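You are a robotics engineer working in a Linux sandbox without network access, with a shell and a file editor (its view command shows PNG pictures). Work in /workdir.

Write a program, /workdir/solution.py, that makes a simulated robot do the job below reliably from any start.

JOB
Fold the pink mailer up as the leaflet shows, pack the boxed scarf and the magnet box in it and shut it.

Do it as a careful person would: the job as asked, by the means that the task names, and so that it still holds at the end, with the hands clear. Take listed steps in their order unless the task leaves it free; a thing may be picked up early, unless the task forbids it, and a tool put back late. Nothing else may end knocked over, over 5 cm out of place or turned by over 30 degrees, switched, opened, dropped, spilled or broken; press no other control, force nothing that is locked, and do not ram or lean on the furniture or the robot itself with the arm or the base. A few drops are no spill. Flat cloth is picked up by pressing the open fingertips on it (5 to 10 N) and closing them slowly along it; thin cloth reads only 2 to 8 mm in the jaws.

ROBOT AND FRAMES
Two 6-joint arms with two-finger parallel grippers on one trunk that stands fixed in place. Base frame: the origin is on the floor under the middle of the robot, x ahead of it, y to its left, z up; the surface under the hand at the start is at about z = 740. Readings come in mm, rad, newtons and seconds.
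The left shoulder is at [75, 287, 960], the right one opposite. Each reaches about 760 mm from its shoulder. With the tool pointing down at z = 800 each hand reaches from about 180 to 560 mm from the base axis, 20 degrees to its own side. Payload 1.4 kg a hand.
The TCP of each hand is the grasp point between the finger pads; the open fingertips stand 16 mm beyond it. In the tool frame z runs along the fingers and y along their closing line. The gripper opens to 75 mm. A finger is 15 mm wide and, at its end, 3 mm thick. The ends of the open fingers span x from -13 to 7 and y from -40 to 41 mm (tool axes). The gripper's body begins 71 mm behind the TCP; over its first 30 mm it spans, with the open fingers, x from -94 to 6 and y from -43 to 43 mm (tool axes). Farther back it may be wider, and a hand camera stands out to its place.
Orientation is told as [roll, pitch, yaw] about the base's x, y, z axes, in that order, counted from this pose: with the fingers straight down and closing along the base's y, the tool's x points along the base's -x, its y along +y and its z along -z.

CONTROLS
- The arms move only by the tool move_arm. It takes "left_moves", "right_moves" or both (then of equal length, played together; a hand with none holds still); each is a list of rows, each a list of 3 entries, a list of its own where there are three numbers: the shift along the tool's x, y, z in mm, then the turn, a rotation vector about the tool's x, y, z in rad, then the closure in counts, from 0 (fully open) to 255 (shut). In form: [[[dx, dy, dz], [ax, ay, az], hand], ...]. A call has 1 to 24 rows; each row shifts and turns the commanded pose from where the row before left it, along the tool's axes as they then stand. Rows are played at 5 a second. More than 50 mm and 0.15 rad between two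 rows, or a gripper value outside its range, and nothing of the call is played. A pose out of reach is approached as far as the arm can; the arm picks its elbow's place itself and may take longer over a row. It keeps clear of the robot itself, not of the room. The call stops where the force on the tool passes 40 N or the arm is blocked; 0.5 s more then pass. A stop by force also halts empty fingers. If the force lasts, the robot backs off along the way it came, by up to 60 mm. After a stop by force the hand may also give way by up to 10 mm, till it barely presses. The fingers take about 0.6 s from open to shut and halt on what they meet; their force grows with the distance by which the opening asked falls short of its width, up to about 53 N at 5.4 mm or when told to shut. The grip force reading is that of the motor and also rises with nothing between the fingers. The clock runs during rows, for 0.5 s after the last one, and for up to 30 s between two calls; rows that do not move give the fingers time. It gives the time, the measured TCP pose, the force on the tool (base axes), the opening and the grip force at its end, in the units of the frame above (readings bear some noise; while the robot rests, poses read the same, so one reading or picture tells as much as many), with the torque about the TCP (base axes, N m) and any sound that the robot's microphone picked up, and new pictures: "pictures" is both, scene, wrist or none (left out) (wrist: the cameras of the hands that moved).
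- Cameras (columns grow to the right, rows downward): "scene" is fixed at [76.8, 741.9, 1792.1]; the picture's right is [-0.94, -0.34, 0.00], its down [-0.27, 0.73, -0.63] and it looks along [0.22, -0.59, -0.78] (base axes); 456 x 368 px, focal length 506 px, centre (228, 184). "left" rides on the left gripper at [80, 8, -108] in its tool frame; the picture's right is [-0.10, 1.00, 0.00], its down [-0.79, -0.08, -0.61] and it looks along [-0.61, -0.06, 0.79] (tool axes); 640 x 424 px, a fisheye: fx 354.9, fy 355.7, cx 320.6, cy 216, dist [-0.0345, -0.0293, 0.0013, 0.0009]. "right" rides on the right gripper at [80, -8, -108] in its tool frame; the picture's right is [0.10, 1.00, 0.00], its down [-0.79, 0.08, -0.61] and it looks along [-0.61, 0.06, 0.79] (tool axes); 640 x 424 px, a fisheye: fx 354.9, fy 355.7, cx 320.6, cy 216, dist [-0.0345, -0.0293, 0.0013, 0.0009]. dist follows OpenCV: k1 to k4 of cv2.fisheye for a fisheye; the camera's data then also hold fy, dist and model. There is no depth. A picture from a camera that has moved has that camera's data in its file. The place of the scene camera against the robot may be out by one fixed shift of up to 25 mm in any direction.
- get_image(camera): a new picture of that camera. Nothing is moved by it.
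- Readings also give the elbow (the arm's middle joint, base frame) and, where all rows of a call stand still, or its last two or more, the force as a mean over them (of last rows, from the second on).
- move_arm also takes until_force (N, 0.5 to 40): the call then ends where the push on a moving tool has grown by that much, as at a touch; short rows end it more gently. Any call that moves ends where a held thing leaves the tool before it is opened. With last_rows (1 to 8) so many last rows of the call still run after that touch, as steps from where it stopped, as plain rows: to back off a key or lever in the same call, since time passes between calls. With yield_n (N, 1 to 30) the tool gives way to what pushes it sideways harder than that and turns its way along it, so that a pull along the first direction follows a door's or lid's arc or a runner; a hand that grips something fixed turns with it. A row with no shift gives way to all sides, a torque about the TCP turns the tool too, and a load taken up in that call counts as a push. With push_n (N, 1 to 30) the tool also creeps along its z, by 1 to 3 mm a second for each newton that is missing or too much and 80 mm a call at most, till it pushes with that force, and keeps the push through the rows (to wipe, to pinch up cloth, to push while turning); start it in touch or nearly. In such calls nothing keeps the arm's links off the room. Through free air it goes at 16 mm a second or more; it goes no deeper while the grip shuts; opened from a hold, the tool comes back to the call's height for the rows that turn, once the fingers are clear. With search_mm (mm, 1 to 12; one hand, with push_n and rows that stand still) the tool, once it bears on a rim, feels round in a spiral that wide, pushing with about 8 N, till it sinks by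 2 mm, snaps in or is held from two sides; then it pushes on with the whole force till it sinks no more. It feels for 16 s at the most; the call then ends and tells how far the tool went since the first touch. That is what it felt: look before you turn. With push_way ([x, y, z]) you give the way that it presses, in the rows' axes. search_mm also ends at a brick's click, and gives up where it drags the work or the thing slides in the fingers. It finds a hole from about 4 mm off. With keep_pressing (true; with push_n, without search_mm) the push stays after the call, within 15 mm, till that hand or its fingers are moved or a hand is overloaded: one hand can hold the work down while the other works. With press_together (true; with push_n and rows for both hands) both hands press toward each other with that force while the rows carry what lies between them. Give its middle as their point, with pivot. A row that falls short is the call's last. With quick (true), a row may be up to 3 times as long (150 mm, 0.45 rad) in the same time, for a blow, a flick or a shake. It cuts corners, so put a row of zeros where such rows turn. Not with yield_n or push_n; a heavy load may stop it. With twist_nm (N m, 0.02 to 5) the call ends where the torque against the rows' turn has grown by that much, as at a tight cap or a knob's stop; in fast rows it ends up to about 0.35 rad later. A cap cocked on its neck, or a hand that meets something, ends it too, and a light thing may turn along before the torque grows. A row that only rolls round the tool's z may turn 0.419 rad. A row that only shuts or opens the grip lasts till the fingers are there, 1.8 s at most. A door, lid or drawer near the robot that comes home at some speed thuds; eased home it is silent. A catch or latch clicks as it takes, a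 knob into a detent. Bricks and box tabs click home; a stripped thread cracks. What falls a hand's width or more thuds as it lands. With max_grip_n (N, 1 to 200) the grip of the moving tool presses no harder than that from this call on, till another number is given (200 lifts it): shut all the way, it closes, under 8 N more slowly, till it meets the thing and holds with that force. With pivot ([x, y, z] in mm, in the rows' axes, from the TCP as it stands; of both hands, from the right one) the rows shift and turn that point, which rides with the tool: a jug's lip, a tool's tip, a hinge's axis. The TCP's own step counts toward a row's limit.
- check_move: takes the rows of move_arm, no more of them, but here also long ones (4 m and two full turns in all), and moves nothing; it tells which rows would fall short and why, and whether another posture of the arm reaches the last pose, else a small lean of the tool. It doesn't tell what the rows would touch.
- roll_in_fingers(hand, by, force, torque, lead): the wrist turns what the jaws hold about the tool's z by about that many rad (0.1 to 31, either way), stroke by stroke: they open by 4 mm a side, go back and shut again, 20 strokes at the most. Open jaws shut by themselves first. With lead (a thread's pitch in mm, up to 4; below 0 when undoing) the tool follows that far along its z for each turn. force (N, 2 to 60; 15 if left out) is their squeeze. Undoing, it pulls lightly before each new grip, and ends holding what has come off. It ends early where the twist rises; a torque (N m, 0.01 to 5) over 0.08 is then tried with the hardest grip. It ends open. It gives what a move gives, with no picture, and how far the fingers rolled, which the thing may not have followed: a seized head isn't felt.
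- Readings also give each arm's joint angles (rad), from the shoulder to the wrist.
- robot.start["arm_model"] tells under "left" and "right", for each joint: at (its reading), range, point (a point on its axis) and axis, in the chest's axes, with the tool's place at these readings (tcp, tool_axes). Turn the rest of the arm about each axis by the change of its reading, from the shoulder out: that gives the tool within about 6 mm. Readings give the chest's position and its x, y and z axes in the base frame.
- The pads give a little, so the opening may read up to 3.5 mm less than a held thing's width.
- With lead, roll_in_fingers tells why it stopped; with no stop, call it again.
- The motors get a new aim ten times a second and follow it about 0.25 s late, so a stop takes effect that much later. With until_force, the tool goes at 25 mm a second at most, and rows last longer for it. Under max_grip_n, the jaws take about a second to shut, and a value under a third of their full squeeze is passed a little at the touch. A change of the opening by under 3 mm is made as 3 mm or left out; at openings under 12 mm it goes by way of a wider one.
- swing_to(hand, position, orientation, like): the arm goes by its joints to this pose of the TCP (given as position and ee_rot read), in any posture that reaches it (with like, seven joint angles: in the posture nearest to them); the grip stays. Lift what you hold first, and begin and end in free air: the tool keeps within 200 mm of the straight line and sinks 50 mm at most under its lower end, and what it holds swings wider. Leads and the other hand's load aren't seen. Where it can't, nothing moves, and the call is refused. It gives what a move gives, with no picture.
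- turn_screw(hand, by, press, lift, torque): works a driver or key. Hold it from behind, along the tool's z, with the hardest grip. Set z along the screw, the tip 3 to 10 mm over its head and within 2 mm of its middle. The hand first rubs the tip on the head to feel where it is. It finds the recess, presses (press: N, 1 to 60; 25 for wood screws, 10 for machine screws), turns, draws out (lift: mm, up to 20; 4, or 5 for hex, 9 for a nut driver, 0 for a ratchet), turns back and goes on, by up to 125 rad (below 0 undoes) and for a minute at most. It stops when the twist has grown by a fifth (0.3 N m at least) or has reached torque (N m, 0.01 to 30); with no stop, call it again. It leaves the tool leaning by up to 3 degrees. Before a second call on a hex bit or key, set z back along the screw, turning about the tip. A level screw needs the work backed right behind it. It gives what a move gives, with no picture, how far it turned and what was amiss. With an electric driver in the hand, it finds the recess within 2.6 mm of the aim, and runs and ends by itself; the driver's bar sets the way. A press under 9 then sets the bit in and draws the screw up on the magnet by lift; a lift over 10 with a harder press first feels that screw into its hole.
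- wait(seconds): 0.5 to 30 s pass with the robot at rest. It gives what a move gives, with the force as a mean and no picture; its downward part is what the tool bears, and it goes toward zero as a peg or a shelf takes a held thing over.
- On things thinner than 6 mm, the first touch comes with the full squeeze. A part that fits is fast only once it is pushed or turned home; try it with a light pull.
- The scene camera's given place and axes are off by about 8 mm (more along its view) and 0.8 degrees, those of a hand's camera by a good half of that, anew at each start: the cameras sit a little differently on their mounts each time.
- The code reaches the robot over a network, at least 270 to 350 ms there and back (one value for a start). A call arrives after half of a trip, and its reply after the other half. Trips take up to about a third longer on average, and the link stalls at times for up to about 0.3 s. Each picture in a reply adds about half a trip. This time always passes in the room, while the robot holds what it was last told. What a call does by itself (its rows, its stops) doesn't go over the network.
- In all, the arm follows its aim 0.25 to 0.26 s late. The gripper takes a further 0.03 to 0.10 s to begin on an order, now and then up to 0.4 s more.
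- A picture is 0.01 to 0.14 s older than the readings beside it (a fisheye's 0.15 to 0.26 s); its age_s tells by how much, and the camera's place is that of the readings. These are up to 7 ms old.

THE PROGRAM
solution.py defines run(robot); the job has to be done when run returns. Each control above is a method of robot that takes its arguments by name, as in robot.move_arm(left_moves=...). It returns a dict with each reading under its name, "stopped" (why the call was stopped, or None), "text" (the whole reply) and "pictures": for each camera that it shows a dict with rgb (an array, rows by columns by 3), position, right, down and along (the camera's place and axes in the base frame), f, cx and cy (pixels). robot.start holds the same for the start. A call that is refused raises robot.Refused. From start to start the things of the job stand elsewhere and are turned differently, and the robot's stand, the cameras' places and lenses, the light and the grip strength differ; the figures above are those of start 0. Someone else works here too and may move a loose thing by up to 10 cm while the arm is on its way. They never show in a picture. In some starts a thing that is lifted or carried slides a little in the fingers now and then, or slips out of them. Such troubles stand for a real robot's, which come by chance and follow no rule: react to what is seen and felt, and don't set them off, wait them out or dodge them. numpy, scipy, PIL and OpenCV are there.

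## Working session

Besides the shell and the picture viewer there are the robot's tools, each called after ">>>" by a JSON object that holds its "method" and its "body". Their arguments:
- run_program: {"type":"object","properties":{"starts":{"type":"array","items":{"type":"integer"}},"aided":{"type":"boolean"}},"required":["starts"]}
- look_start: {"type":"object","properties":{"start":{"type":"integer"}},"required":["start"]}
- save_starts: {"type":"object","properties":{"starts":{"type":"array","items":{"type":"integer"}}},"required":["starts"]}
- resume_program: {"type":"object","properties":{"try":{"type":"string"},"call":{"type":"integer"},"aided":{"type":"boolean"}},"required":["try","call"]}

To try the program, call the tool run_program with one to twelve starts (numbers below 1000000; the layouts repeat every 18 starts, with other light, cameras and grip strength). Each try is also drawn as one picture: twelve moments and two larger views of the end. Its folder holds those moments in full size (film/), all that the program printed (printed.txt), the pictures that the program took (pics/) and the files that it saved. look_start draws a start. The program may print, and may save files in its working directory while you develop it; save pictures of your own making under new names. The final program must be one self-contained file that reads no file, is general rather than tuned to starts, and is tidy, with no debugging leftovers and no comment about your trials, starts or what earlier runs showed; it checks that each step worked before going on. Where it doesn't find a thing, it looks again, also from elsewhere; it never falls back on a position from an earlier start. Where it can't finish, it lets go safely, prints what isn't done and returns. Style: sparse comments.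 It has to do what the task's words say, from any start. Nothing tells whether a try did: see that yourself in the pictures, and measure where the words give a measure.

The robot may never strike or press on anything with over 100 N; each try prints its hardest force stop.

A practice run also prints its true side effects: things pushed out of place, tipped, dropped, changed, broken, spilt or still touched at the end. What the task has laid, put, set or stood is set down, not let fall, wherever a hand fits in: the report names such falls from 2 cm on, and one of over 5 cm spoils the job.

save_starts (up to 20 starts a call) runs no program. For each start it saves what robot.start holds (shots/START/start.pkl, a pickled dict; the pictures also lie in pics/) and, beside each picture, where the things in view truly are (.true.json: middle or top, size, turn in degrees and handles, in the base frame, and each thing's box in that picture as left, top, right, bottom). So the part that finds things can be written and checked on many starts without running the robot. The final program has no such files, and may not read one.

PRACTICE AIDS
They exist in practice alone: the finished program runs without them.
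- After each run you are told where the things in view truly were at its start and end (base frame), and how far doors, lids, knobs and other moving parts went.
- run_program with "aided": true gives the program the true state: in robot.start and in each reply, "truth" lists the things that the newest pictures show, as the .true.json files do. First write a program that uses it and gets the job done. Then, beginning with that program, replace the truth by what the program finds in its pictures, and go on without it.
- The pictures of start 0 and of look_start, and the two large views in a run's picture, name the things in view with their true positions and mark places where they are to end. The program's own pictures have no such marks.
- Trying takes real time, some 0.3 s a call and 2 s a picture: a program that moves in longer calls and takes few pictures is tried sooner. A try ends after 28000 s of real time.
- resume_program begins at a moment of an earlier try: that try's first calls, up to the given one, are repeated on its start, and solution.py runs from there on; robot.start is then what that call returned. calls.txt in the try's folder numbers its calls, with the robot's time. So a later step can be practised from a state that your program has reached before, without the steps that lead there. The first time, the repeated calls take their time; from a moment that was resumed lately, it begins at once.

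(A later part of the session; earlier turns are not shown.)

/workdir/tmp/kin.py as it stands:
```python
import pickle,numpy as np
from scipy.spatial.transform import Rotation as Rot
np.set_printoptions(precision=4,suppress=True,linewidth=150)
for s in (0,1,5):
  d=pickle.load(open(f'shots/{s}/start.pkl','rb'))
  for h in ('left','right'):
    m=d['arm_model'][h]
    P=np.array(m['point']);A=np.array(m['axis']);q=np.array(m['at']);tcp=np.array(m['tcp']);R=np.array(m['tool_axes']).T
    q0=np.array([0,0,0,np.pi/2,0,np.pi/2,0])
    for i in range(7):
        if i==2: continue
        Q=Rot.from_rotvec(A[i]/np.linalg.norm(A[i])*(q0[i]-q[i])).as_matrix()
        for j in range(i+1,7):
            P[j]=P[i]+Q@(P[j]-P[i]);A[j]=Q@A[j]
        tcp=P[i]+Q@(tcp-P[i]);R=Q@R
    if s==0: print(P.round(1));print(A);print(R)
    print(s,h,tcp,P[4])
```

```bash
cd /workdir; cut -c1-200 runs/008*/printed.txt | head -34
```

```text
1 left t 19.4 p [295.9  -3.4 780.2] err [ 2.   2.7 -2.4] [ 1.3 -1.   0.6] F [0.9, -4.8, -1.9] o 0.0
1 right t 19.4 p [456.5 -83.6 778.6] err [ 1.7  3.  -6.7] [ 0.4 -0.2  0. ] F [1.6, 0.3, -3.2] o 0.0
2 right t 23.1 p [432.8 -60.4 776.6] err [ 1.6  1.2 -8.2] [-0.  -0.1 -2. ] F [5.1, 3.7, -2.7] o 75.0
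3 right t 24.7 p [432.7 -61.6 764.2] err [ 1.5  0.  -2.6] [-0.2 -0.1 -1.1] F [-1.0, 0.0, 2.6] o 75.0
    truth {} ([431.0, -29.0, 742.0], -90.0, 0)
  look 4 right 220 227 tip [  4.9 -28.9   8.7] was [  6.5 -31.1   9.5] dq [ 0.5 -0.3  0.7 -1.4  0.6 -3.3]
5 right t 27.7 p [431.4 -61.6 758.6] err [0. 0. 0.] [0. 0. 0.] F [-6.1, -3.2, 11.7] o 75.0
    truth {} ([431.0, -29.0, 741.0], -90.0, 0)
  look 6 right 211 214 tip [  4.3 -29.3   4. ] was [  3.5 -28.9   3.1] dq [ 0.4 -0.5  1.  -1.7  0.6 -3.2]
7 left t 29.4 p [300.3  -4.3 772.8] err [1.3 0.9 0.4] [ 0.6 -0.6  0.2] F [-0.4, 0.3, 3.0] o 0.0
8 left t 31.1 p [307.4  -3.2 762.9] err [ 0.3  2.1 -0.4] [ 0.5 -0.4  0.3] F [-2.8, 3.7, 2.4] o 0.0
    truth {} ([431.0, -29.0, 741.0], -90.0, 0)
  look 9 left 166 172 tip [-122.3   28.1    6.1] was [-121.6   27.3    5.7] dq [ 0.5 -0.3  1.9 -2.9  1.1  5.7]
10 left t 33.6 p [310.5  -2.6 757.7] err [-0.3  3.5  1. ] [ 0.8 -0.2  0.4] F [-8.3, 3.9, 9.5] o 0.0
    truth {} ([431.0, -29.0, 741.0], -90.0, 0)
  look 11 left 173 182 tip [-119.6   28.     1.6] was [-119.3   28.8    1. ] dq [ 0.6 -0.4  1.9 -2.7  1.2  5.6]
12 left t 36.8 p [312.8  -1.7 757.5] err [-15.5   3.5  -2.7] [1.  3.1 0.5] F [-14.3, 3.0, 14.4] o 0.0
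    truth {} ([431.0, -29.0, 741.0], -90.0, 0)
  look 13 left 127 133 tip [-119.5   28.     1.5] was [-118.1   28.7    0.8] dq [ 0.8 -0.6  1.9 -2.6  1.   5.8]
14 left t 41.3 p [331.   -4.4 769.7] err [-0.7 -0.1 -4.1] [0.  0.6 0. ] F [-1.3, -2.0, -4.1] o 0.0
    truth {} ([433.0, -29.0, 741.0], -91.0, 0)
  look 15 left 141 143 tip [-101.9   25.2   12.4] was [-103.2   23.1   13.9] dq [ 0.5 -0.5  2.3 -3.1  1.   5.3]
16 left t 43.2 p [303.8  -3.1 769.1] err [ 1.1  1.3 -3.1] [ 0.9  0.2 -0.9] F [2.3, -4.8, -2.9] o 0.0
17 left t 45.0 p [311.   -3.6 763.2] err [0.2 0.9 0.2] [ 0.4 -0.2 -0. ] F [-3.0, 3.8, 2.8] o 0.0
    truth {} ([433.0, -29.0, 741.0], -91.0, 0)
  look 18 left 166 174 tip [-121.    25.6    6.7] was [-121.7   26.     6.3] dq [ 0.4 -0.4  2.1 -2.9  0.9  5.3]
19 left t 47.5 p [313.7  -3.1 758. ] err [0.6 1.1 1.6] [ 0.3 -0.2  0.2] F [-4.0, 3.0, 3.8] o 0.0
    truth {} ([433.0, -29.0, 741.0], -91.0, 0)
  look 20 left 162 169 tip [-118.3   26.2    1.6] was [-118.4   26.2    1.6] dq [ 0.4 -0.4  2.1 -3.   1.   5.3]
21 left t 50.7 p [317.1  -1.3 757.5] err [-17.   3.  -3.] [0.5 4.1 0.4] F [-15.6, 3.3, 16.6] o 0.0
    truth {} ([433.0, -29.0, 741.0], -91.0, 0)
  look 22 left 114 120 tip [-118.1   26.2    1.4] was [-115.9   27.7    0.4] dq [ 0.8 -0.7  2.2 -2.9  0.8  5.5]
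23 left t 55.1 p [336.6  -3.1 770.7] err [-1.8 -0.5 -3. ] [0.3 0.6 0.1] F [0.1, -1.0, -3.6] o 0.0
    truth {'front': 0.7} ([436.0, -29.0, 741.0], -92.0, 0)
```

```bash
cd /workdir; ls; ls dev runs; wc -l dev/*.py; cat mk.sh; cat dev/kin.py dev/cam.py dev/model.py
```

```text
dev
mk.sh
pics
runs
shots
solution.py
start0
tmp
dev:
base0.py
base1.py
cam.py
e1.py
e2.py
e3.py
e4.py
e5.py
e6.py
exp.py
hdr.py
kin.py
model.py
sheet.py
track0.py

runs:
002_start0
003_start2
004_start2
005_start5
006_start5
007_start5
008_start5
   41 dev/base0.py
   63 dev/base1.py
   33 dev/cam.py
   20 dev/e1.py
   22 dev/e2.py
   23 dev/e3.py
   34 dev/e4.py
   28 dev/e5.py
   32 dev/e6.py
   47 dev/exp.py
   13 dev/hdr.py
   91 dev/kin.py
   77 dev/model.py
   13 dev/sheet.py
   85 dev/track0.py
  622 total
cd /workdir/dev; cat kin.py cam.py model.py base1.py track0.py exp.py $1.py > ../solution.py
import math
import numpy as np
import cv2
from scipy.spatial.transform import Rotation as Rot

R0 = np.diag([-1.0, 1.0, -1.0])
SIDE = {'left': 1, 'right': -1}
LIMITS = np.array([[-2.583, 3.019], [-1.536, 2.059], [0.035, 3.054],
                   [-1.536, 1.536], [0.035, 3.107], [-2.059, 2.059]])
FORE, FORE_UP = math.hypot(245, 60), math.atan2(60, 245)


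def vec(*a):
    return np.array(a, float)


def unit(v):
    return np.asarray(v, float) / np.linalg.norm(v)


def rm(v):
    return cv2.Rodrigues(np.asarray(v, float))[0]


def rv(R):
    return Rot.from_matrix(R).as_rotvec()


def rx(deg):
    return rm([math.radians(deg), 0, 0])


def ry(deg):
    return rm([0, math.radians(deg), 0])


def rz(deg):
    return rm([0, 0, math.radians(deg)])


def frame(R=np.eye(3), p=(0, 0, 0)):
    T = np.eye(4)
    T[:3, :3], T[:3, 3] = R, p
    return T


def inv(T):
    return frame(T[:3, :3].T, -T[:3, :3].T @ T[:3, 3])


def apply(T, pts):
    return np.asarray(pts, float) @ T[:3, :3].T + T[:3, 3]


def links(hand, q):
    """Shoulder, elbow, wrist and wrist-centre points and the tool's pose at these joint angles."""
    s = SIDE[hand]
    R = rm([0, 0, -s * q[0]])
    shoulder = vec(60, 300 * s, 960) + R @ [20, 0, 0]
    R = R @ rm([0, q[1], 0])
    elbow = shoulder + R @ [0, 0, 264]
    R = R @ rm([0, q[2] - math.pi / 2, 0])
    wrist = elbow + R @ [245, 0, 60]
    R = R @ rm([0, q[3], 0])
    centre = wrist + R @ [74, 0, 0]
    R = R @ rm([0, 0, s * (q[4] - math.pi / 2)]) @ rm([-s * q[5], 0, 0]) @ ry(90)
    return shoulder, elbow, wrist, centre, frame(R, centre + R @ [44, 0, 166.3])


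def joints(hand, T):
    """Joint angles for a tool pose and their least distance from a limit (below 0: out of reach)."""
    s = SIDE[hand]
    R = T[:3, :3]
    w = T[:3, 3] - R @ [44, 0, 166.3] - [60, 300 * s, 960]
    az = math.atan2(w[1], w[0])
    L = rm([0, 0, -az]) @ R
    z = L[:, 2]
    pitch = math.atan2(-z[2], z[0])
    yaw = math.asin(np.clip(z[1], -1, 1))
    x = (rm([0, pitch, 0]) @ rm([0, 0, yaw])).T @ L[:, 0]
    roll = math.atan2(x[1], -x[2])
    r = math.hypot(w[0], w[1]) - 20 - 74 * math.cos(pitch)
    h = w[2] + 74 * math.sin(pitch)
    d = math.hypot(r, h)
    c = (d * d - 264 ** 2 - FORE ** 2) / (2 * 264 * FORE)
    bend = math.acos(np.clip(c, -1, 1))
    q1 = math.atan2(r, h) - math.atan2(FORE * math.sin(bend), 264 + FORE * math.cos(bend))
    q2 = bend + FORE_UP
    q = vec(-s * az, q1, q2, pitch - q1 - q2 + math.pi / 2, math.pi / 2 + s * yaw, -s * roll)
    slack = min((q - LIMITS[:, 0]).min(), (LIMITS[:, 1] - q).min(), (508 - d) / 100)
    return q, slack


class View:
    """A picture with its lens and its place as the robot reads it."""

    def __init__(self, pic):
        self.rgb = np.asarray(pic['rgb'])
        self.f = vec(pic['f'], pic.get('fy', pic['f']))
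        self.c = vec(pic['cx'], pic['cy'])
        self.dist = pic.get('dist') if pic.get('model') == 'fisheye' else None
        u, _, vt = np.linalg.svd(np.c_[pic['right'], pic['down'], pic['along']])
        self.pose = frame(u @ vt, pic['position'])

    def bend(self, t):
        k, u = self.dist, t * t
        return t * (1 + u * (k[0] + u * (k[1] + u * (k[2] + u * k[3]))))

    def project(self, p):
        if self.dist is None:
            return p[..., :2] / np.maximum(p[..., 2:], 1) * self.f + self.c
        r = np.hypot(p[..., 0], p[..., 1]) + 1e-9
        t = np.minimum(np.arctan2(r, p[..., 2]), 1.45)
        return p[..., :2] * (self.bend(t) / r)[..., None] * self.f + self.c

    def rays(self, px):
        m = (np.asarray(px, float) - self.c) / self.f
        if self.dist is None:
            d = np.concatenate([m, np.ones_like(m[..., :1])], -1)
            return d / np.linalg.norm(d, axis=-1, keepdims=True)
        r = np.hypot(m[..., 0], m[..., 1]) + 1e-9
        grid = np.linspace(0, 1.45, 600)
        t = np.interp(r, self.bend(grid), grid)
        return np.concatenate([m * (np.sin(t) / r)[..., None], np.cos(t)[..., None]], -1)


# The mailer's die line in its own frame: origin under the middle of the floor panel, x toward the lid.
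CARD = 2.7
TABLE = 740.0
WALL_X, WALL_Y, WALL_H, TOP_W, INNER_H = 54.0, 88.0, 61.3, 7.0, 58.4
EAR_Y, WING_Y, LID_L, TUCK_L = 85.3, 77.5, 104.4, 54.3


def die_line():
    """name: (parent, point on the crease, crease axis, outline); a third number 1 starts a cut edge."""
    notch = [(-114.3 + 10.5 * math.sin(a), -10.5 * math.cos(a), 1) for a in np.linspace(0, math.pi, 7)]
    corner = [(259, 71.6, 1), (266.5, 67.3, 1), (272, 61, 1), (274, 55, 1)]
    panels = {
        'floor': (None, (0, 0), (1, 0), [(-54, -88, 0), (54, -88, 0), (54, 88, 0), (-54, 88, 0)]),
        'front': ('floor', (-54, 0), (0, 1),
                  [(-54, -85.3, 0), (-54, 85.3, 0), (-114.3, 85.3, 1)] + notch[::-1] + [(-114.3, -85.3, 0)]),
        'back': ('floor', (54, 0), (0, -1), [(54, -85.3, 0), (115.3, -85.3, 0), (115.3, 85.3, 0), (54, 85.3, 0)]),
        'lid': ('back', (115.3, 0), (0, -1), [(115.3, -77.5, 0), (219.7, -77.5, 0), (219.7, 77.5, 0), (115.3, 77.5, 0)]),
        'tuck': ('lid', (219.7, 0), (0, -1),
                 [(219.7, -72.3, 1)] + [(x, -y, c) for x, y, c in corner] + corner[::-1] + [(219.7, 72.3, 0)])}
    half = {
        'fear': ('front', 85.3, [(-57, 85.3, 1), (-57, 130.5, 1), (-61, 134.5, 1), (-96.5, 134.5, 1), (-110.8, 110, 1),
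                                 (-112.5, 85.3, 0)]),
        'bear': ('back', 85.3, [(57, 85.3, 1), (57, 130.5, 1), (61, 134.5, 1), (97.2, 134.5, 1), (111.3, 110, 1),
                                (112.8, 85.3, 0)]),
        'outer': ('floor', 88, [(-55.3, 88, 1), (-55.3, 149.3, 0), (55.3, 149.3, 1), (55.3, 88, 0)]),
        'top': ('outer', 149.3, [(-51.4, 149.3, 1), (-51.1, 156.3, 0), (51.1, 156.3, 1), (51.4, 149.3, 0)]),
        'inner': ('top', 156.3, [(-51.1, 156.3, 1), (-48.3, 214.7, 1), (-39, 214.7, 0), (-17, 214.7, 1), (17, 214.7, 0),
                                 (39, 214.7, 1), (48.3, 214.7, 1), (51.1, 156.3, 0)]),
        'wing': ('lid', 77.5, [(117.3, 77.5, 0), (119.7, 88.3, 1), (125.2, 98.6, 1), (136, 110.5, 1), (149.4, 121, 1),
                               (161.8, 128.7, 1), (194.5, 128.7, 1), (212.6, 77.5, 0)])}
    for s in (1, -1):
        for name, (parent, y, outline) in half.items():
            panels[part(name, s)] = (part(parent, s) if parent in half else parent, (0, s * y), (s, 0),
                                     [(a, s * b, c) for a, b, c in outline])
    return panels


def part(name, s):
    return name + ('L' if s > 0 else 'R')


PANELS = die_line()
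CREASES = [n for n in PANELS if n != 'floor']


def fold(angles):
    """Each panel's move from the flat blank to these crease angles (degrees)."""
    out = {'floor': np.eye(4)}
    for name in CREASES:
        parent, at, axis, _ = PANELS[name]
        R, p = rm(vec(*axis, 0) * math.radians(angles.get(name, 0))), vec(*at, CARD / 2)
        out[name] = out[parent] @ frame(R, p - R @ p)
    return out


def edge_samples(pitch=4.0):
    """Points along the cut edges with their outward normals, by panel."""
    out = {}
    for name, (_, _, _, outline) in PANELS.items():
        loops = [(np.array(outline, float), 1)]
        if name == 'floor':
            loops = [(vec((17.6 * a, 79.3 * b, 1), (38.9 * a, 79.3 * b, 1), (38.9 * a, 83.5 * b, 1),
                          (17.6 * a, 83.5 * b, 1)), -1) for a in (1, -1) for b in (1, -1)]
        rows = []
        for loop, sense in loops:
            nxt = np.roll(loop, -1, 0)
            sense *= np.sign((loop[:, 0] * nxt[:, 1] - loop[:, 1] * nxt[:, 0]).sum())
            for a, b in zip(loop, nxt):
                d = b[:2] - a[:2]
                n = max(1, round(np.linalg.norm(d) / pitch))
                if a[2]:
                    rows += [[*(a[:2] + d * (k + .5) / n), *(unit([d[1], -d[0]]) * sense)] for k in range(n)]
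        if rows:
            out[name] = np.array(rows)
    return out
```

```bash
cd /workdir; cat dev/base1.py dev/track0.py dev/exp.py dev/hdr.py dev/e6.py
```

```text
import pickle
np.set_printoptions(precision=1,suppress=True,linewidth=150)
def tool(p, z, x):
    z=unit(z); x=unit(np.asarray(x,float)-np.dot(x,z)*z)
    return frame(np.c_[x,np.cross(z,x),z],p)
DOWN=vec(0,0,-1)
class Bot:
    def __init__(s, robot):
        s.r=robot; s.last=robot.start; s.log=[]
        s.cmd={h:s.meas(h) for h in SIDE}
        s.g={h:int(round(255*(1-robot.start[h+'_opening']/75))) for h in SIDE}
    def meas(s,h):
        return frame(Rot.from_euler('xyz',s.last[h+'_ee_rot']).as_matrix()@R0,s.last[h+'_position'])
    def play(s, paths, pictures='none', grips=None, quiet=False, still=0, **kw):
        N=max(len(p) for p in paths.values())+still
        rows={}
        for h,p in paths.items():
            p=list(p)+[p[-1]]*(N-len(p)); rows[h]=[]; c=s.cmd[h]
            for i,T in enumerate(p):
                if joints(h,T)[1]<0: print('UNREACH',h,T[:3,3],joints(h,T)); s.save(); raise SystemExit
                d=inv(c)@T; c=T
                g=grips[h][i] if grips and h in grips else s.g[h]
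                rows[h].append([d[:3,3].tolist(),rv(d[:3,:3]).tolist(),int(g)])
            s.cmd[h]=c; s.g[h]=g
        for i in range(0,N,24):
            s.last=s.r.move_arm(**{h+'_moves':r[i:i+24] for h,r in rows.items()},pictures=pictures if i+24>=N else 'none',**kw)
            s.log.append((dict(s.cmd),s.last))
            extra=[l for l in s.last['text'].split('\n') if not l.startswith(('clock','left_','right_','chest','left joints','right joints','stops so far'))]
            if extra: print('   !',extra)
            if s.last['stopped'] or 'out of reach' in s.last['text'] or 'push_n' in kw:
                for h in paths: s.cmd[h]=s.meas(h)
                break
        if not quiet:
          for h in paths:
            M=s.meas(h)
            print(len(s.log),h,'t',s.last['clock'],'p',M[:3,3],'err',M[:3,3]-s.cmd[h][:3,3],np.degrees(rv(M[:3,:3]@s.cmd[h][:3,:3].T)),'F',s.last[h+'_contact_force'],'o',s.last[h+'_opening'])
        return s.last
    def line(s,A,B,step=30,ang=0.12,n=1):
        w=rv(A[:3,:3].T@B[:3,:3]); d=B[:3,3]-A[:3,3]
        N=max(n,math.ceil(np.linalg.norm(d)/step),math.ceil(np.linalg.norm(w)/ang))
        return [frame(A[:3,:3]@rm(w*k/N),A[:3,3]+d*k/N) for k in range(1,N+1)]
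    def jline(s,h,A,B):
        qa,qb=joints(h,A)[0],joints(h,B)[0]
        for N in range(1,100):
            P=[A]+[links(h,qa+(qb-qa)*k/N)[-1] for k in range(1,N+1)]
            if all(np.linalg.norm(a[:3,3]-b[:3,3])<35 and np.linalg.norm(rv(a[:3,:3].T@b[:3,:3]))<0.13 for a,b in zip(P,P[1:])): return P[1:]
    def go(s,left=None,right=None,step=30,n=1,g=None,**kw):
        paths={}
        for h,T in (('left',left),('right',right)):
            if T is None: continue
            if g is not None: s.g[h]=g
            paths[h]=s.line(s.cmd[h],T,step,n=n)
            if min(joints(h,t)[1] for t in paths[h])<0: paths[h]=s.jline(h,s.cmd[h],T)
        return s.play(paths,**kw)
    def pic(s,c):
        r=s.r.get_image(camera=c); s.log.append((dict(s.cmd),{**s.last,**r})); return r
    def save(s): pickle.dump(s.log,open('log.pkl','wb'))
CAM={h:frame(np.c_[unit([-.1*s,1,0]),np.cross(unit([-.61,-.06*s,.79]),unit([-.1*s,1,0])),unit([-.61,-.06*s,.79])],[80,8*s,-108]) for h,s in SIDE.items()}
def view(h,target,frm,dist,up):
    z=-unit(frm); x=unit(np.cross(up,z)*-1); 
    C=frame(np.c_[x,np.cross(z,x),z],np.array(target)-z*dist)
    T=C@inv(CAM[h]); u,_,vt=np.linalg.svd(T[:3,:3]); T[:3,:3]=u@vt
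    return T


EDGES = edge_samples()
FINGER = [9.1, 1.44, -15.2, 6.0, -52, 21.4, -2.9, -32.8, 10.75, 0.15, -0.9, 0.55, 21.6]
def nominal(h):
    s=SIDE[h]; a=unit([-.6088,-.0596*s,.7911]); r=unit([-.0975*s,.9952,0]); r=unit(r-a*(r@a))
    return frame(np.c_[r,np.cross(a,r),a],[80,7.8*s+1,-107.5])
def finger_edges(o):
    x0,t0,z1,t1,z2,t2,x1,x2,zt,y2,y0,bias,t3=FINGER
    out=[]
    for s in (1,-1):
        V=np.array([[x0,t3,-58],[x0,t2,z2],[x0,t1,z1],[x0,t0,zt],[x0,y0,zt],[x1,y0,zt],[x2,y2,-25]]); V[:,1]=(V[:,1]+o/2)*s
        for i,n in ((0,3),(1,14),(2,10),(3,1),(4,4),(5,14)):
            if i>=4 and o<30: continue
            for t in (np.arange(n)+1)/(n+1): out.append(np.r_[V[i]+t*(V[i+1]-V[i]),unit(V[i+1]-V[i])*s])
    return np.array(out)
def strip(img,a,n,u):
    P=(a[:,None]+n[:,None]*u[:,None]).astype('float32')
    return cv2.remap(img,P[...,0],P[...,1],cv2.INTER_LINEAR)
def mount(h,shots):
    from scipy.optimize import least_squares
    C=nominal(h); x=np.zeros(6)
    def cam(x): return frame(rm(x[:3]*.002)@C[:3,:3],C[:3,3]+x[3:])
    def proj(v,S,x):
        Ci=inv(cam(x)); a=v.project(apply(Ci,S[:,:3])); t=v.project(apply(Ci,S[:,:3]+S[:,3:]))-a
        t/=np.linalg.norm(t,axis=1)[:,None]; n=np.c_[-t[:,1],t[:,0]]; return a+n*FINGER[11],n
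    D=[(v,finger_edges(o),cv2.GaussianBlur(v.rgb.astype('float32'),(0,0),.7)) for v,o in shots]
    for R in (26,14,8,5,3):
        H=[]
        for v,S,img in D:
            a,n=proj(v,S,x); u=np.arange(-R,R+.01,.25); g=strip(img,a,n,u); d=g[:,6:]-g[:,:-6]
            sc=np.linalg.norm(d,axis=-1)*(d.sum(-1)>0); H.append((a+n*u[3:-3][sc.argmax(1)][:,None],n,sc.max(1)>20))
        f=lambda x:np.concatenate([((proj(v,S,x)[0]-b)*n).sum(1)*ok for (v,S,_),(b,n,ok) in zip(D,H)]+[x*.25])
        x=least_squares(f,x,loss='soft_l1',f_scale=R/8).x
    return cam(x)
def pinkness(v):
    im=cv2.GaussianBlur(v.rgb.astype('float32'),(0,0),.6); return im[...,0]-im[...,1]
def hidden(eye,P,F,own):
    hid=np.zeros(len(P),bool)
    for name,(_,_,_,ol) in PANELS.items():
        Ti=inv(F[name]); e=apply(Ti,eye)-[0,0,CARD/2]; Q=apply(Ti,P)-[0,0,CARD/2]
        t=e[2]/(e[2]-Q[:,2]+1e-9); X=e[:2]+(Q[:,:2]-e[:2])*t[:,None]
        c=(t>0)&(t<.99)&(own!=name)
        poly=np.array(ol)[:,:2]; a,b=poly,np.roll(poly,-1,0)
        cross=((a[:,1]>X[:,None,1])!=(b[:,1]>X[:,None,1]))&(X[:,None,0]<a[:,0]+(X[:,None,1]-a[:,1])*(b[:,0]-a[:,0])/(b[:,1]-a[:,1]+1e-12))
        hid|=c&(cross.sum(1)%2==1)
    return hid
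def fit(v,C,angles={},only=None,reach=(30,16,8,4,3)):
    """camera pose in the mailer frame"""
    img=pinkness(v); F=fold(angles); C0=C.copy()
    P=[];N=[];own=[]
    for name,E in EDGES.items():
        if only is not None and name not in only: continue
        up=apply(inv(F[name]),C[:3,3])[2]>CARD/2
        P.append(apply(F[name],np.c_[E[:,:2],np.full(len(E),CARD*up)])); N.append(np.c_[E[:,2:],E[:,0]*0]@F[name][:3,:3].T); own+=[name]*len(E)
    P=np.vstack(P);N=np.vstack(N);own=np.array(own)
    ok=~hidden(C[:3,3],P,F,own); P,N=P[ok],N[ok]
    dark=cv2.dilate(cv2.morphologyEx((v.rgb.max(-1)<85).astype('uint8'),cv2.MORPH_OPEN,np.ones((7,7))),np.ones((7,7))).astype('float32')
    def upd(C,x): return frame(rm(x[:3]*.003)@C[:3,:3],C[:3,3]+x[3:])
    for R in reach:
      for rep in range(2):
        Ci=inv(C); a=v.project(apply(Ci,P)); nn=v.project(apply(Ci,P+N))-a
        F3=np.cross(N,P-C[:3,3]); 
        t=v.project(apply(Ci,P+np.cross(N,[0,0,1.])+1e-6))-a; t/=np.linalg.norm(t,axis=1)[:,None]+1e-9
        n=np.c_[-t[:,1],t[:,0]]; n*=np.sign((n*nn).sum(1))[:,None]
        u=np.arange(-R,R+.01,.5); g=strip(img,a,n,u); d=g[:,:-4]-g[:,4:]
        d=d*(strip(dark,a,n,u)[:,2:-2]<.1); sc=d*(1-.5*(u[2:-2]/R)**2)
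        j=np.clip(sc.argmax(1),1,d.shape[1]-2); i=np.arange(len(a))
        sub=np.clip((d[i,j+1]-d[i,j-1])/(2*(2*d[i,j]-d[i,j+1]-d[i,j-1])+1e-6),-.5,.5)
        b=a+n*(u[2:-2][j]+sub*.5)[:,None]; H,W=img.shape
        ok=(d[i,j]>14)&(b[:,0]>4)&(b[:,0]<W-4)&(b[:,1]>4)&(b[:,1]<H-4)
        res=lambda C:((v.project(apply(inv(C),P[ok]))-b[ok])*n[ok]).sum(1)
        for k in range(4):
            r=res(C); J=np.array([(res(upd(C,e*.01))-r)/.01 for e in np.eye(6)]).T
            w=1/(1+(r/(R/6))**2); e=np.r_[rv(C[:3,:3]@C0[:3,:3].T)/.003,C[:3,3]-C0[:3,3]]; L=.002*R*R/9
            C=upd(C,np.linalg.solve(J.T@(J*w[:,None])+L*np.eye(6),-J.T@(r*w)-L*e))
    r=res(C); return C,int((abs(r)<1).sum()),int(ok.sum())
def draw(v,C,angles={}):
    im=cv2.resize(v.rgb[...,::-1],None,fx=2,fy=2,interpolation=cv2.INTER_CUBIC); F=fold(angles)
    for name,(_,_,_,ol) in PANELS.items():
        ol=np.array(ol,float)[:,:2]; Q=np.concatenate([np.linspace(a,b,8) for a,b in zip(ol,np.roll(ol,-1,0))])
        up=apply(inv(F[name]),C[:3,3])[2]>CARD/2
        px=v.project(apply(inv(C)@F[name],np.c_[Q,np.full(len(Q),CARD*up)]))*2+.5
        cv2.polylines(im,[(px*16).astype('int32')],True,(255,0,0),1,cv2.LINE_AA,4)
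    return im
TIP=vec(3,0,14.5)
def pose(tip,z,x,at=TIP):
    T=tool([0,0,0],z,x); T[:3,3]=np.array(tip,float)-T[:3,:3]@at; return T
def tilt(fx,fy): return unit([math.tan(math.radians(fx)),math.tan(math.radians(fy)),-1])
class X(Bot):
    def __init__(s,robot,state=None):
        super().__init__(robot); s.dq={h:np.zeros(6) for h in SIDE}; s.C={h:nominal(h) for h in SIDE}; s.ang={}
        for t in robot.start.get('truth',[]):
            if t['name']=='pink mailer': s.M=frame(rz(t['yaw']+90),[*t['centre'][:2],740])
        if state: s.__dict__.update(pickle.loads(state))
    def q(s,h): return joints(h,s.meas(h))[0]
    def true(s,h): return inv(s.M)@links(h,s.q(h)+s.dq[h])[-1]
    def want(s,h): return inv(s.M)@links(h,joints(h,s.cmd[h])[0]+s.dq[h])[-1]
    def conv(s,h,T): return links(h,joints(h,s.M@T)[0]-s.dq[h])[-1]
    def look(s,h,only=None,reach=(30,16,8,4,3),pic=None):
        v=View(pic or s.pic(h)['pictures'][h]); s.truth()
        C,a,b=fit(v,s.true(h)@s.C[h],s.ang,only,reach); U=C@inv(s.C[h]); before=apply(s.true(h),TIP)
        if a>25: s.dq[h]=joints(h,s.M@U)[0]-s.q(h)
        print('  look',len(s.log),h,a,b,'tip',apply(U,TIP),'was',before,'dq',np.degrees(s.dq[h]))
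        s.log[-1][1]['fit']=(h,C,s.C[h],s.M,dict(s.ang))
        cv2.imwrite(f'fit{len(s.log):03d}{h[0]}.jpg',draw(v,C,s.ang)); return v
    def truth(s):
        r=s.log[-1][1]; o={}
        N={'front wall':'front','back wall':'back','lid':'lid','tuck flap':'tuck'}
        for a,b in (('left','L'),('right','R')): N.update({a+' '+k:v+b for k,v in (('front ear','fear'),('back ear','bear'),('outer wall','outer'),('wall top','top'),('inner wall','inner'),('lid wing','wing'))})
        for t in r.get('truth',[]):
            if 'now' in t: s.ang[N[t['name'][12:]]]=t['now']
            if t['name']=='pink mailer': s.M=frame(rz(t['yaw']+90),[*t['centre'][:2],740]); o=(t['centre'],t['yaw'],t['tilt'])
        print('    truth',{k:v for k,v in s.ang.items() if abs(v)>.6},o)
    def to(s,left=None,right=None,**kw):
        r=s.go(left=None if left is None else s.conv('left',left),right=None if right is None else s.conv('right',right),**kw); return r
    def along(s,h,Ts,**kw):
        P=[];c=s.cmd[h]
        for T in Ts: U=s.conv(h,T); P+=s.line(c,U); c=U
        return s.play({h:P},**kw)
    def calib(s):
        P={h:pose([-30,70*SIDE[h],110],tilt(10,-15*SIDE[h]),[-1,0,0]) for h in SIDE}
        P={h:pose([-30,110*SIDE[h],110],tilt(10,-15*SIDE[h]),[-1,0,0]) for h in SIDE}
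        r1=s.to(**P,pictures='wrist',g=0); r2=s.to(**P,g=255,n=5,pictures='wrist')
        for h in SIDE:
            s.C[h]=mount(h,[(View(r['pictures'][h]),r[h+'_opening']) for r in (r1,r2)]); print(h,'mount',s.C[h][:3,3])
            s.look(h,reach=(50,30,16,8,4,3),pic=r2['pictures'][h])
    def state(s):
        pickle.dump({k:getattr(s,k) for k in ('dq','C','M','ang','cmd','g')},open(f'state{len(s.log)}.pkl','wb'))
    def press(s,h,n,rows=5,**kw):
        way=(s.true(h)[:3,:3].T@DOWN).tolist()
        return s.play({h:[s.cmd[h]]*rows},push_n=n,push_way=way,**kw)
import os
_d='/workdir/dev/'
exec(''.join(open(_d+f+'.py').read() for f in ('kin','cam','model','base1','track0')))
def tcp(r,h): return frame(Rot.from_euler('xyz',r[h+'_ee_rot']).as_matrix()@R0,r[h+'_position'])
def rect(v,T,xr,yr,z,s):
    X,Y=np.meshgrid(np.arange(xr[1],xr[0],-1/s),np.arange(yr[1],yr[0],-1/s),indexing='ij')
    px=v.project(apply(inv(T),np.stack([X,Y,X*0+z],-1))).astype('float32')
    return cv2.remap(v.rgb,px[...,0],px[...,1],cv2.INTER_CUBIC)
def jac(h,q):
    T=links(h,q)[-1]; J=np.zeros((6,6))
    for i in range(6):
        U=links(h,q+np.eye(6)[i]*1e-5)[-1]; J[:3,i]=(U[:3,3]-T[:3,3])/1e-5; J[3:,i]=rv(U[:3,:3]@T[:3,:3].T)/1e-5
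    return J
def run(robot):
    b=X(robot,open('/workdir/runs/005_start5/state10.pkl','rb').read())
    try: main(b)
    finally: b.save()
def main(b):
    def way(h,d): return (b.true(h)[:3,:3].T@unit(d)).tolist()
    F=lambda x,z,t=25: pose([x,25,z],tilt(t,-10),[0,1,0])
    R=lambda z: pose([5,-30,z],tilt(0,15),[0,-1,0])
    b.to(left=F(-135,25),right=pose([25,-55,30],tilt(10,15),[-1,0,0])); b.g['right']=0
    b.to(right=R(30)); b.to(right=R(12),still=3); b.look('right')
    b.press('right',10,rows=8,keep_pressing=True); b.look('right')
    for attempt in range(3):
        b.to(left=F(-130,15),still=1); b.to(left=F(-122,6),still=3); b.look('left')
        b.to(left=F(-119,0),n=3,still=3); b.look('left')
        pre=(12,16,20)[attempt]
        b.along('left',[F(-114+pre*k/8,k*.5) for k in range(1,9)],still=1); b.look('left')
        b.along('left',[F(-114+pre+k*.15,4+k) for k in range(1,15)],still=1); b.look('left')
        if b.ang['front']>5: break
    else: return
    b.state()
    arc=lambda a,r: F(-54-r*math.cos(math.radians(a)),r*math.sin(math.radians(a)),25+min(a,90)/6)
    b.along('left',[arc(a,46) for a in range(25,61,5)]); b.look('left')
    if b.ang['front']<10: return
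    for top in (60,):
        b.along('left',[arc(a,50) for a in range(top-10,max(top-80,5),-10)]); b.truth()
        b.last=b.r.wait(seconds=3); b.look('left')
    b.along('right',[R(25),pose([45,-50,25],tilt(-10,15),[0,-1,0])]); b.g['right']=255
    b.to(right=pose([45,-50,12],tilt(-10,15),[0,-1,0]),still=3); b.press('right',8,rows=8,keep_pressing=True); b.look('right')
    for top in (95,120,140):
        b.along('left',[arc(a,48) for a in range(top-60,top+1,10)],pictures='wrist'); b.truth()
        b.along('left',[arc(a,50) for a in range(top-10,max(top-80,5),-10)]); b.truth()
        b.last=b.r.wait(seconds=3); b.look('left')
```

View /workdir/start0/pics/000_scene.png

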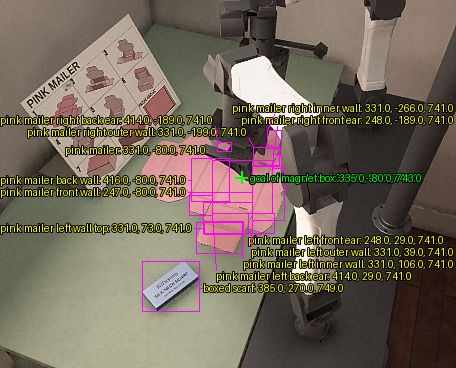

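```bash
cd /workdir; cat runs/008_start5/printed.txt | cut -c1-220; ls runs/008_start5 pics tmp; ls runs/008_start5/pics | head -30; cat shots/0/pics/*scene.true.json | head -c 5000
```

```text
1 left t 19.4 p [295.9  -3.4 780.2] err [ 2.   2.7 -2.4] [ 1.3 -1.   0.6] F [0.9, -4.8, -1.9] o 0.0
1 right t 19.4 p [456.5 -83.6 778.6] err [ 1.7  3.  -6.7] [ 0.4 -0.2  0. ] F [1.6, 0.3, -3.2] o 0.0
2 right t 23.1 p [432.8 -60.4 776.6] err [ 1.6  1.2 -8.2] [-0.  -0.1 -2. ] F [5.1, 3.7, -2.7] o 75.0
3 right t 24.7 p [432.7 -61.6 764.2] err [ 1.5  0.  -2.6] [-0.2 -0.1 -1.1] F [-1.0, 0.0, 2.6] o 75.0
    truth {} ([431.0, -29.0, 742.0], -90.0, 0)
  look 4 right 220 227 tip [  4.9 -28.9   8.7] was [  6.5 -31.1   9.5] dq [ 0.5 -0.3  0.7 -1.4  0.6 -3.3]
5 right t 27.7 p [431.4 -61.6 758.6] err [0. 0. 0.] [0. 0. 0.] F [-6.1, -3.2, 11.7] o 75.0
    truth {} ([431.0, -29.0, 741.0], -90.0, 0)
  look 6 right 211 214 tip [  4.3 -29.3   4. ] was [  3.5 -28.9   3.1] dq [ 0.4 -0.5  1.  -1.7  0.6 -3.2]
7 left t 29.4 p [300.3  -4.3 772.8] err [1.3 0.9 0.4] [ 0.6 -0.6  0.2] F [-0.4, 0.3, 3.0] o 0.0
8 left t 31.1 p [307.4  -3.2 762.9] err [ 0.3  2.1 -0.4] [ 0.5 -0.4  0.3] F [-2.8, 3.7, 2.4] o 0.0
    truth {} ([431.0, -29.0, 741.0], -90.0, 0)
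  look 9 left 166 172 tip [-122.3   28.1    6.1] was [-121.6   27.3    5.7] dq [ 0.5 -0.3  1.9 -2.9  1.1  5.7]
10 left t 33.6 p [310.5  -2.6 757.7] err [-0.3  3.5  1. ] [ 0.8 -0.2  0.4] F [-8.3, 3.9, 9.5] o 0.0
    truth {} ([431.0, -29.0, 741.0], -90.0, 0)
  look 11 left 173 182 tip [-119.6   28.     1.6] was [-119.3   28.8    1. ] dq [ 0.6 -0.4  1.9 -2.7  1.2  5.6]
12 left t 36.8 p [312.8  -1.7 757.5] err [-15.5   3.5  -2.7] [1.  3.1 0.5] F [-14.3, 3.0, 14.4] o 0.0
    truth {} ([431.0, -29.0, 741.0], -90.0, 0)
  look 13 left 127 133 tip [-119.5   28.     1.5] was [-118.1   28.7    0.8] dq [ 0.8 -0.6  1.9 -2.6  1.   5.8]
14 left t 41.3 p [331.   -4.4 769.7] err [-0.7 -0.1 -4.1] [0.  0.6 0. ] F [-1.3, -2.0, -4.1] o 0.0
    truth {} ([433.0, -29.0, 741.0], -91.0, 0)
  look 15 left 141 143 tip [-101.9   25.2   12.4] was [-103.2   23.1   13.9] dq [ 0.5 -0.5  2.3 -3.1  1.   5.3]
16 left t 43.2 p [303.8  -3.1 769.1] err [ 1.1  1.3 -3.1] [ 0.9  0.2 -0.9] F [2.3, -4.8, -2.9] o 0.0
17 left t 45.0 p [311.   -3.6 763.2] err [0.2 0.9 0.2] [ 0.4 -0.2 -0. ] F [-3.0, 3.8, 2.8] o 0.0
    truth {} ([433.0, -29.0, 741.0], -91.0, 0)
  look 18 left 166 174 tip [-121.    25.6    6.7] was [-121.7   26.     6.3] dq [ 0.4 -0.4  2.1 -2.9  0.9  5.3]
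19 left t 47.5 p [313.7  -3.1 758. ] err [0.6 1.1 1.6] [ 0.3 -0.2  0.2] F [-4.0, 3.0, 3.8] o 0.0
    truth {} ([433.0, -29.0, 741.0], -91.0, 0)
  look 20 left 162 169 tip [-118.3   26.2    1.6] was [-118.4   26.2    1.6] dq [ 0.4 -0.4  2.1 -3.   1.   5.3]
21 left t 50.7 p [317.1  -1.3 757.5] err [-17.   3.  -3.] [0.5 4.1 0.4] F [-15.6, 3.3, 16.6] o 0.0
    truth {} ([433.0, -29.0, 741.0], -91.0, 0)
  look 22 left 114 120 tip [-118.1   26.2    1.4] was [-115.9   27.7    0.4] dq [ 0.8 -0.7  2.2 -2.9  0.8  5.5]
23 left t 55.1 p [336.6  -3.1 770.7] err [-1.8 -0.5 -3. ] [0.3 0.6 0.1] F [0.1, -1.0, -3.6] o 0.0
    truth {'front': 0.7} ([436.0, -29.0, 741.0], -92.0, 0)
  look 24 left 145 146 tip [-99.8  24.5  13.4] was [-101.2   22.7   14.9] dq [ 0.5 -0.4  2.1 -3.   1.1  5.6]
25 left t 57.1 p [307.2  -3.1 769.4] err [ 1.  -1.3 -2.7] [ 0.7  0.4 -1.2] F [3.4, -4.2, -2.7] o 0.0
26 left t 58.7 p [313.5  -2.1 762.6] err [-0.8  0.  -0.3] [ 0.2  0.1 -0.4] F [-2.2, 3.9, 2.3] o 0.0
    truth {'front': 0.7} ([436.0, -29.0, 741.0], -92.0, 0)
  look 27 left 165 166 tip [-122.4   24.6    6.2] was [-122.8   25.     5.7] dq [ 0.5 -0.3  1.9 -2.7  1.2  5.7]
28 left t 61.3 p [317.1   0.1 757.6] err [0.2 1.9 1.3] [0.5 0.1 0.1] F [-6.5, 4.2, 6.9] o 0.0
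    truth {'front': 0.7} ([436.0, -29.0, 741.0], -92.0, 0)
  look 29 left 157 162 tip [-119.3   26.4    1.6] was [-118.9   27.     1.3] dq [ 0.6 -0.4  1.9 -2.7  1.2  5.8]
   ! ['stopped in row 8 (left hand): the force on the tool passed its limit at 40 N (the readings are from after the stop); the commanded pose is now the measured one']
30 left t 64.2 p [323.7  -0.5 759.9] err [0. 0. 0.] [0. 0. 0.] F [-1.0, 0.3, 1.3] o 0.0
    truth {'front': 1.1} ([441.0, -32.0, 741.0], -95.0, 0)
  look 31 left 106 109 tip [-119.1   21.7    3.6] was [-119.8   22.3    3.3] dq [ 0.5 -0.3  1.6 -2.5  1.   5.9]
32 left t 68.6 p [345.6   2.5 768.4] err [-4.7  1.8 -5.6] [0.  1.4 0.3] F [-0.8, -1.6, -3.3] o 0.0
    truth {} ([447.0, -35.0, 741.0], -99.0, 0)
  look 33 left 154 158 tip [-105.2   22.5   11.7] was [-105.1   21.6   12.3] dq [ 0.5 -0.3  1.9 -2.8  0.9  5.5]
pics:

runs/008_start5:
calls.txt
film
film.png
fit004r.jpg
fit006r.jpg
fit009l.jpg
fit011l.jpg
fit013l.jpg
fit015l.jpg
fit018l.jpg
fit020l.jpg
fit022l.jpg
fit024l.jpg
fit027l.jpg
fit029l.jpg
fit031l.jpg
fit033l.jpg
log.pkl
pics
printed.txt
solution.py

tmp:
a.png
b.png
ba.py
fing.py
kin.py
poses003.pkl
scenes0.png
scenes1.png
t.py
015_left.json
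015_left.png
020_right.json
020_right.png
022_right.json
022_right.png
026_left.json
026_left.png
028_left.json
028_left.png
031_left.json
031_left.png
033_left.json
033_left.png
037_left.json
037_left.png
039_left.json
039_left.png
042_left.json
042_left.png
044_left.json
044_left.png
048_left.json
048_left.png
050_left.json
050_left.png
053_left.json
053_left.png
055_left.json
055_left.png
{"time_s": 0.0, "things": [{"name": "pink mailer", "centre": [331.0, -80.0, 741.0], "size": [176.0, 108.0, 3.0], "yaw": -90.0, "tilt": 0, "foot_top_z": [740.0, 743.0], "box": [212, 160, 272, 213]}, {"name": "boxed scarf", "centre": [385.0, 270.0, 749.0], "size": [120.0, 54.0, 18.0], "yaw": -118.0, "tilt": 0, "foot_top_z": [740.0, 758.0], "box": [142, 261, 199, 311]}, {"name": "pink mailer inside", "top": [335.0, -80.0, 743.0], "size": [132.0, 81.0], "yaw": -90.0}, {"name": "magnet box", "centre": [381.0, -399.0, 748.0], "size": [72.0, 46.0, 16.0], "yaw": -89.0, "tilt": 0, "foot_top_z": [740.0, 756.0]}, {"name": "pink mailer right front ear", "centre": [248.0, -189.0, 741.0], "handles": [[252.0, -207.0, 741.0]], "moves": "turns", "axis": [-1.0, 0.0, 0.0], "pivot": [246.0, -165.0, 741.0], "now": -0.0, "shut_open": [90.0, 0.0], "box": [273, 154, 281, 168]}, {"name": "pink mailer left front ear", "centre": [248.0, 29.0, 741.0], "handles": [[252.0, 47.0, 741.0]], "moves": "turns", "axis": [1.0, 0.0, 0.0], "pivot": [246.0, 5.0, 741.0], "now": -0.0, "shut_open": [90.0, 0.0], "box": [248, 213, 274, 233]}, {"name": "pink mailer right outer wall", "centre": [331.0, -199.0, 741.0], "moves": "turns", "axis": [-1.0, 0.0, 0.0], "pivot": [331.0, -168.0, 741.0], "now": -0.0, "shut_open": [90.0, 0.0], "box": [253, 147, 279, 165]}, {"name": "pink mailer right wall top", "centre": [331.0, -233.0, 741.0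], "moves": "turns", "axis": [-1.0, 0.0, 0.0], "pivot": [331.0, -229.0, 741.0], "now": 0.0, "shut_open": [90.0, 0.0]}, {"name": "pink mailer left wall top", "centre": [331.0, 73.0, 741.0], "moves": "turns", "axis": [1.0, 0.0, 0.0], "pivot": [331.0, 69.0, 741.0], "now": 0.0, "shut_open": [90.0, 0.0], "box": [204, 221, 243, 234]}, {"name": "pink mailer left outer wall", "centre": [331.0, 39.0, 741.0], "moves": "turns", "axis": [1.0, 0.0, 0.0], "pivot": [331.0, 8.0, 741.0], "now": -0.0, "shut_open": [90.0, 0.0], "box": [203, 202, 252, 233]}, {"name": "pink mailer left inner wall", "centre": [331.0, 106.0, 741.0], "handles": [[331.0, 129.0, 741.0]], "moves": "turns", "axis": [1.0, 0.0, 0.0], "pivot": [331.0, 76.0, 741.0], "now": 0.0, "shut_open": [90.0, 0.0], "box": [196, 222, 242, 253]}, {"name": "pink mailer front wall", "centre": [247.0, -80.0, 741.0], "moves": "turns", "axis": [0.0, 1.0, 0.0], "pivot": [277.0, -80.0, 741.0], "now": 0.0, "shut_open": [90.0, 0.0], "box": [252, 166, 284, 220]}, {"name": "pink mailer right inner wall", "centre": [331.0, -266.0, 741.0], "handles": [[331.0, -288.0, 741.0]], "moves": "turns", "axis": [-1.0, 0.0, 0.0], "pivot": [331.0, -236.0, 741.0], "now": 0.0, "shut_open": [90.0, 0.0], "box": [267, 130, 281, 148]}, {"name": "pink mailer right back ear", "centre": [414.0, -189.0, 741.0], "handles": [[410.0, -207.0, 741.0]], "moves": "turns", "axis": [-1.0, 0.0, 0.0], "pivot": [416.0, -165.0, 741.0], "now": 0.0, "shut_open": [90.0, 0.0], "box": [217, 142, 231, 151]}, {"name": "pink mailer back wall", "centre": [416.0, -80.0, 741.0], "moves": "turns", "axis": [0.0, -1.0, 0.0], "pivot": [385.0, -80.0, 741.0], "now": -0.0, "shut_open": [90.0, 0.0], "box": [191, 158, 229, 201]}, {"name": "pink mailer left back ear", "centre": [414.0, 29.0, 741.0],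 "handles": [[410.0, 47.0, 741.0]], "moves": "turns", "axis": [1.0, 0.0, 0.0], "pivot": [416.0, 5.0, 741.0], "now": 0.0, "shut_open": [90.0, 0.0], "box": [189, 195, 212, 215]}]}
```

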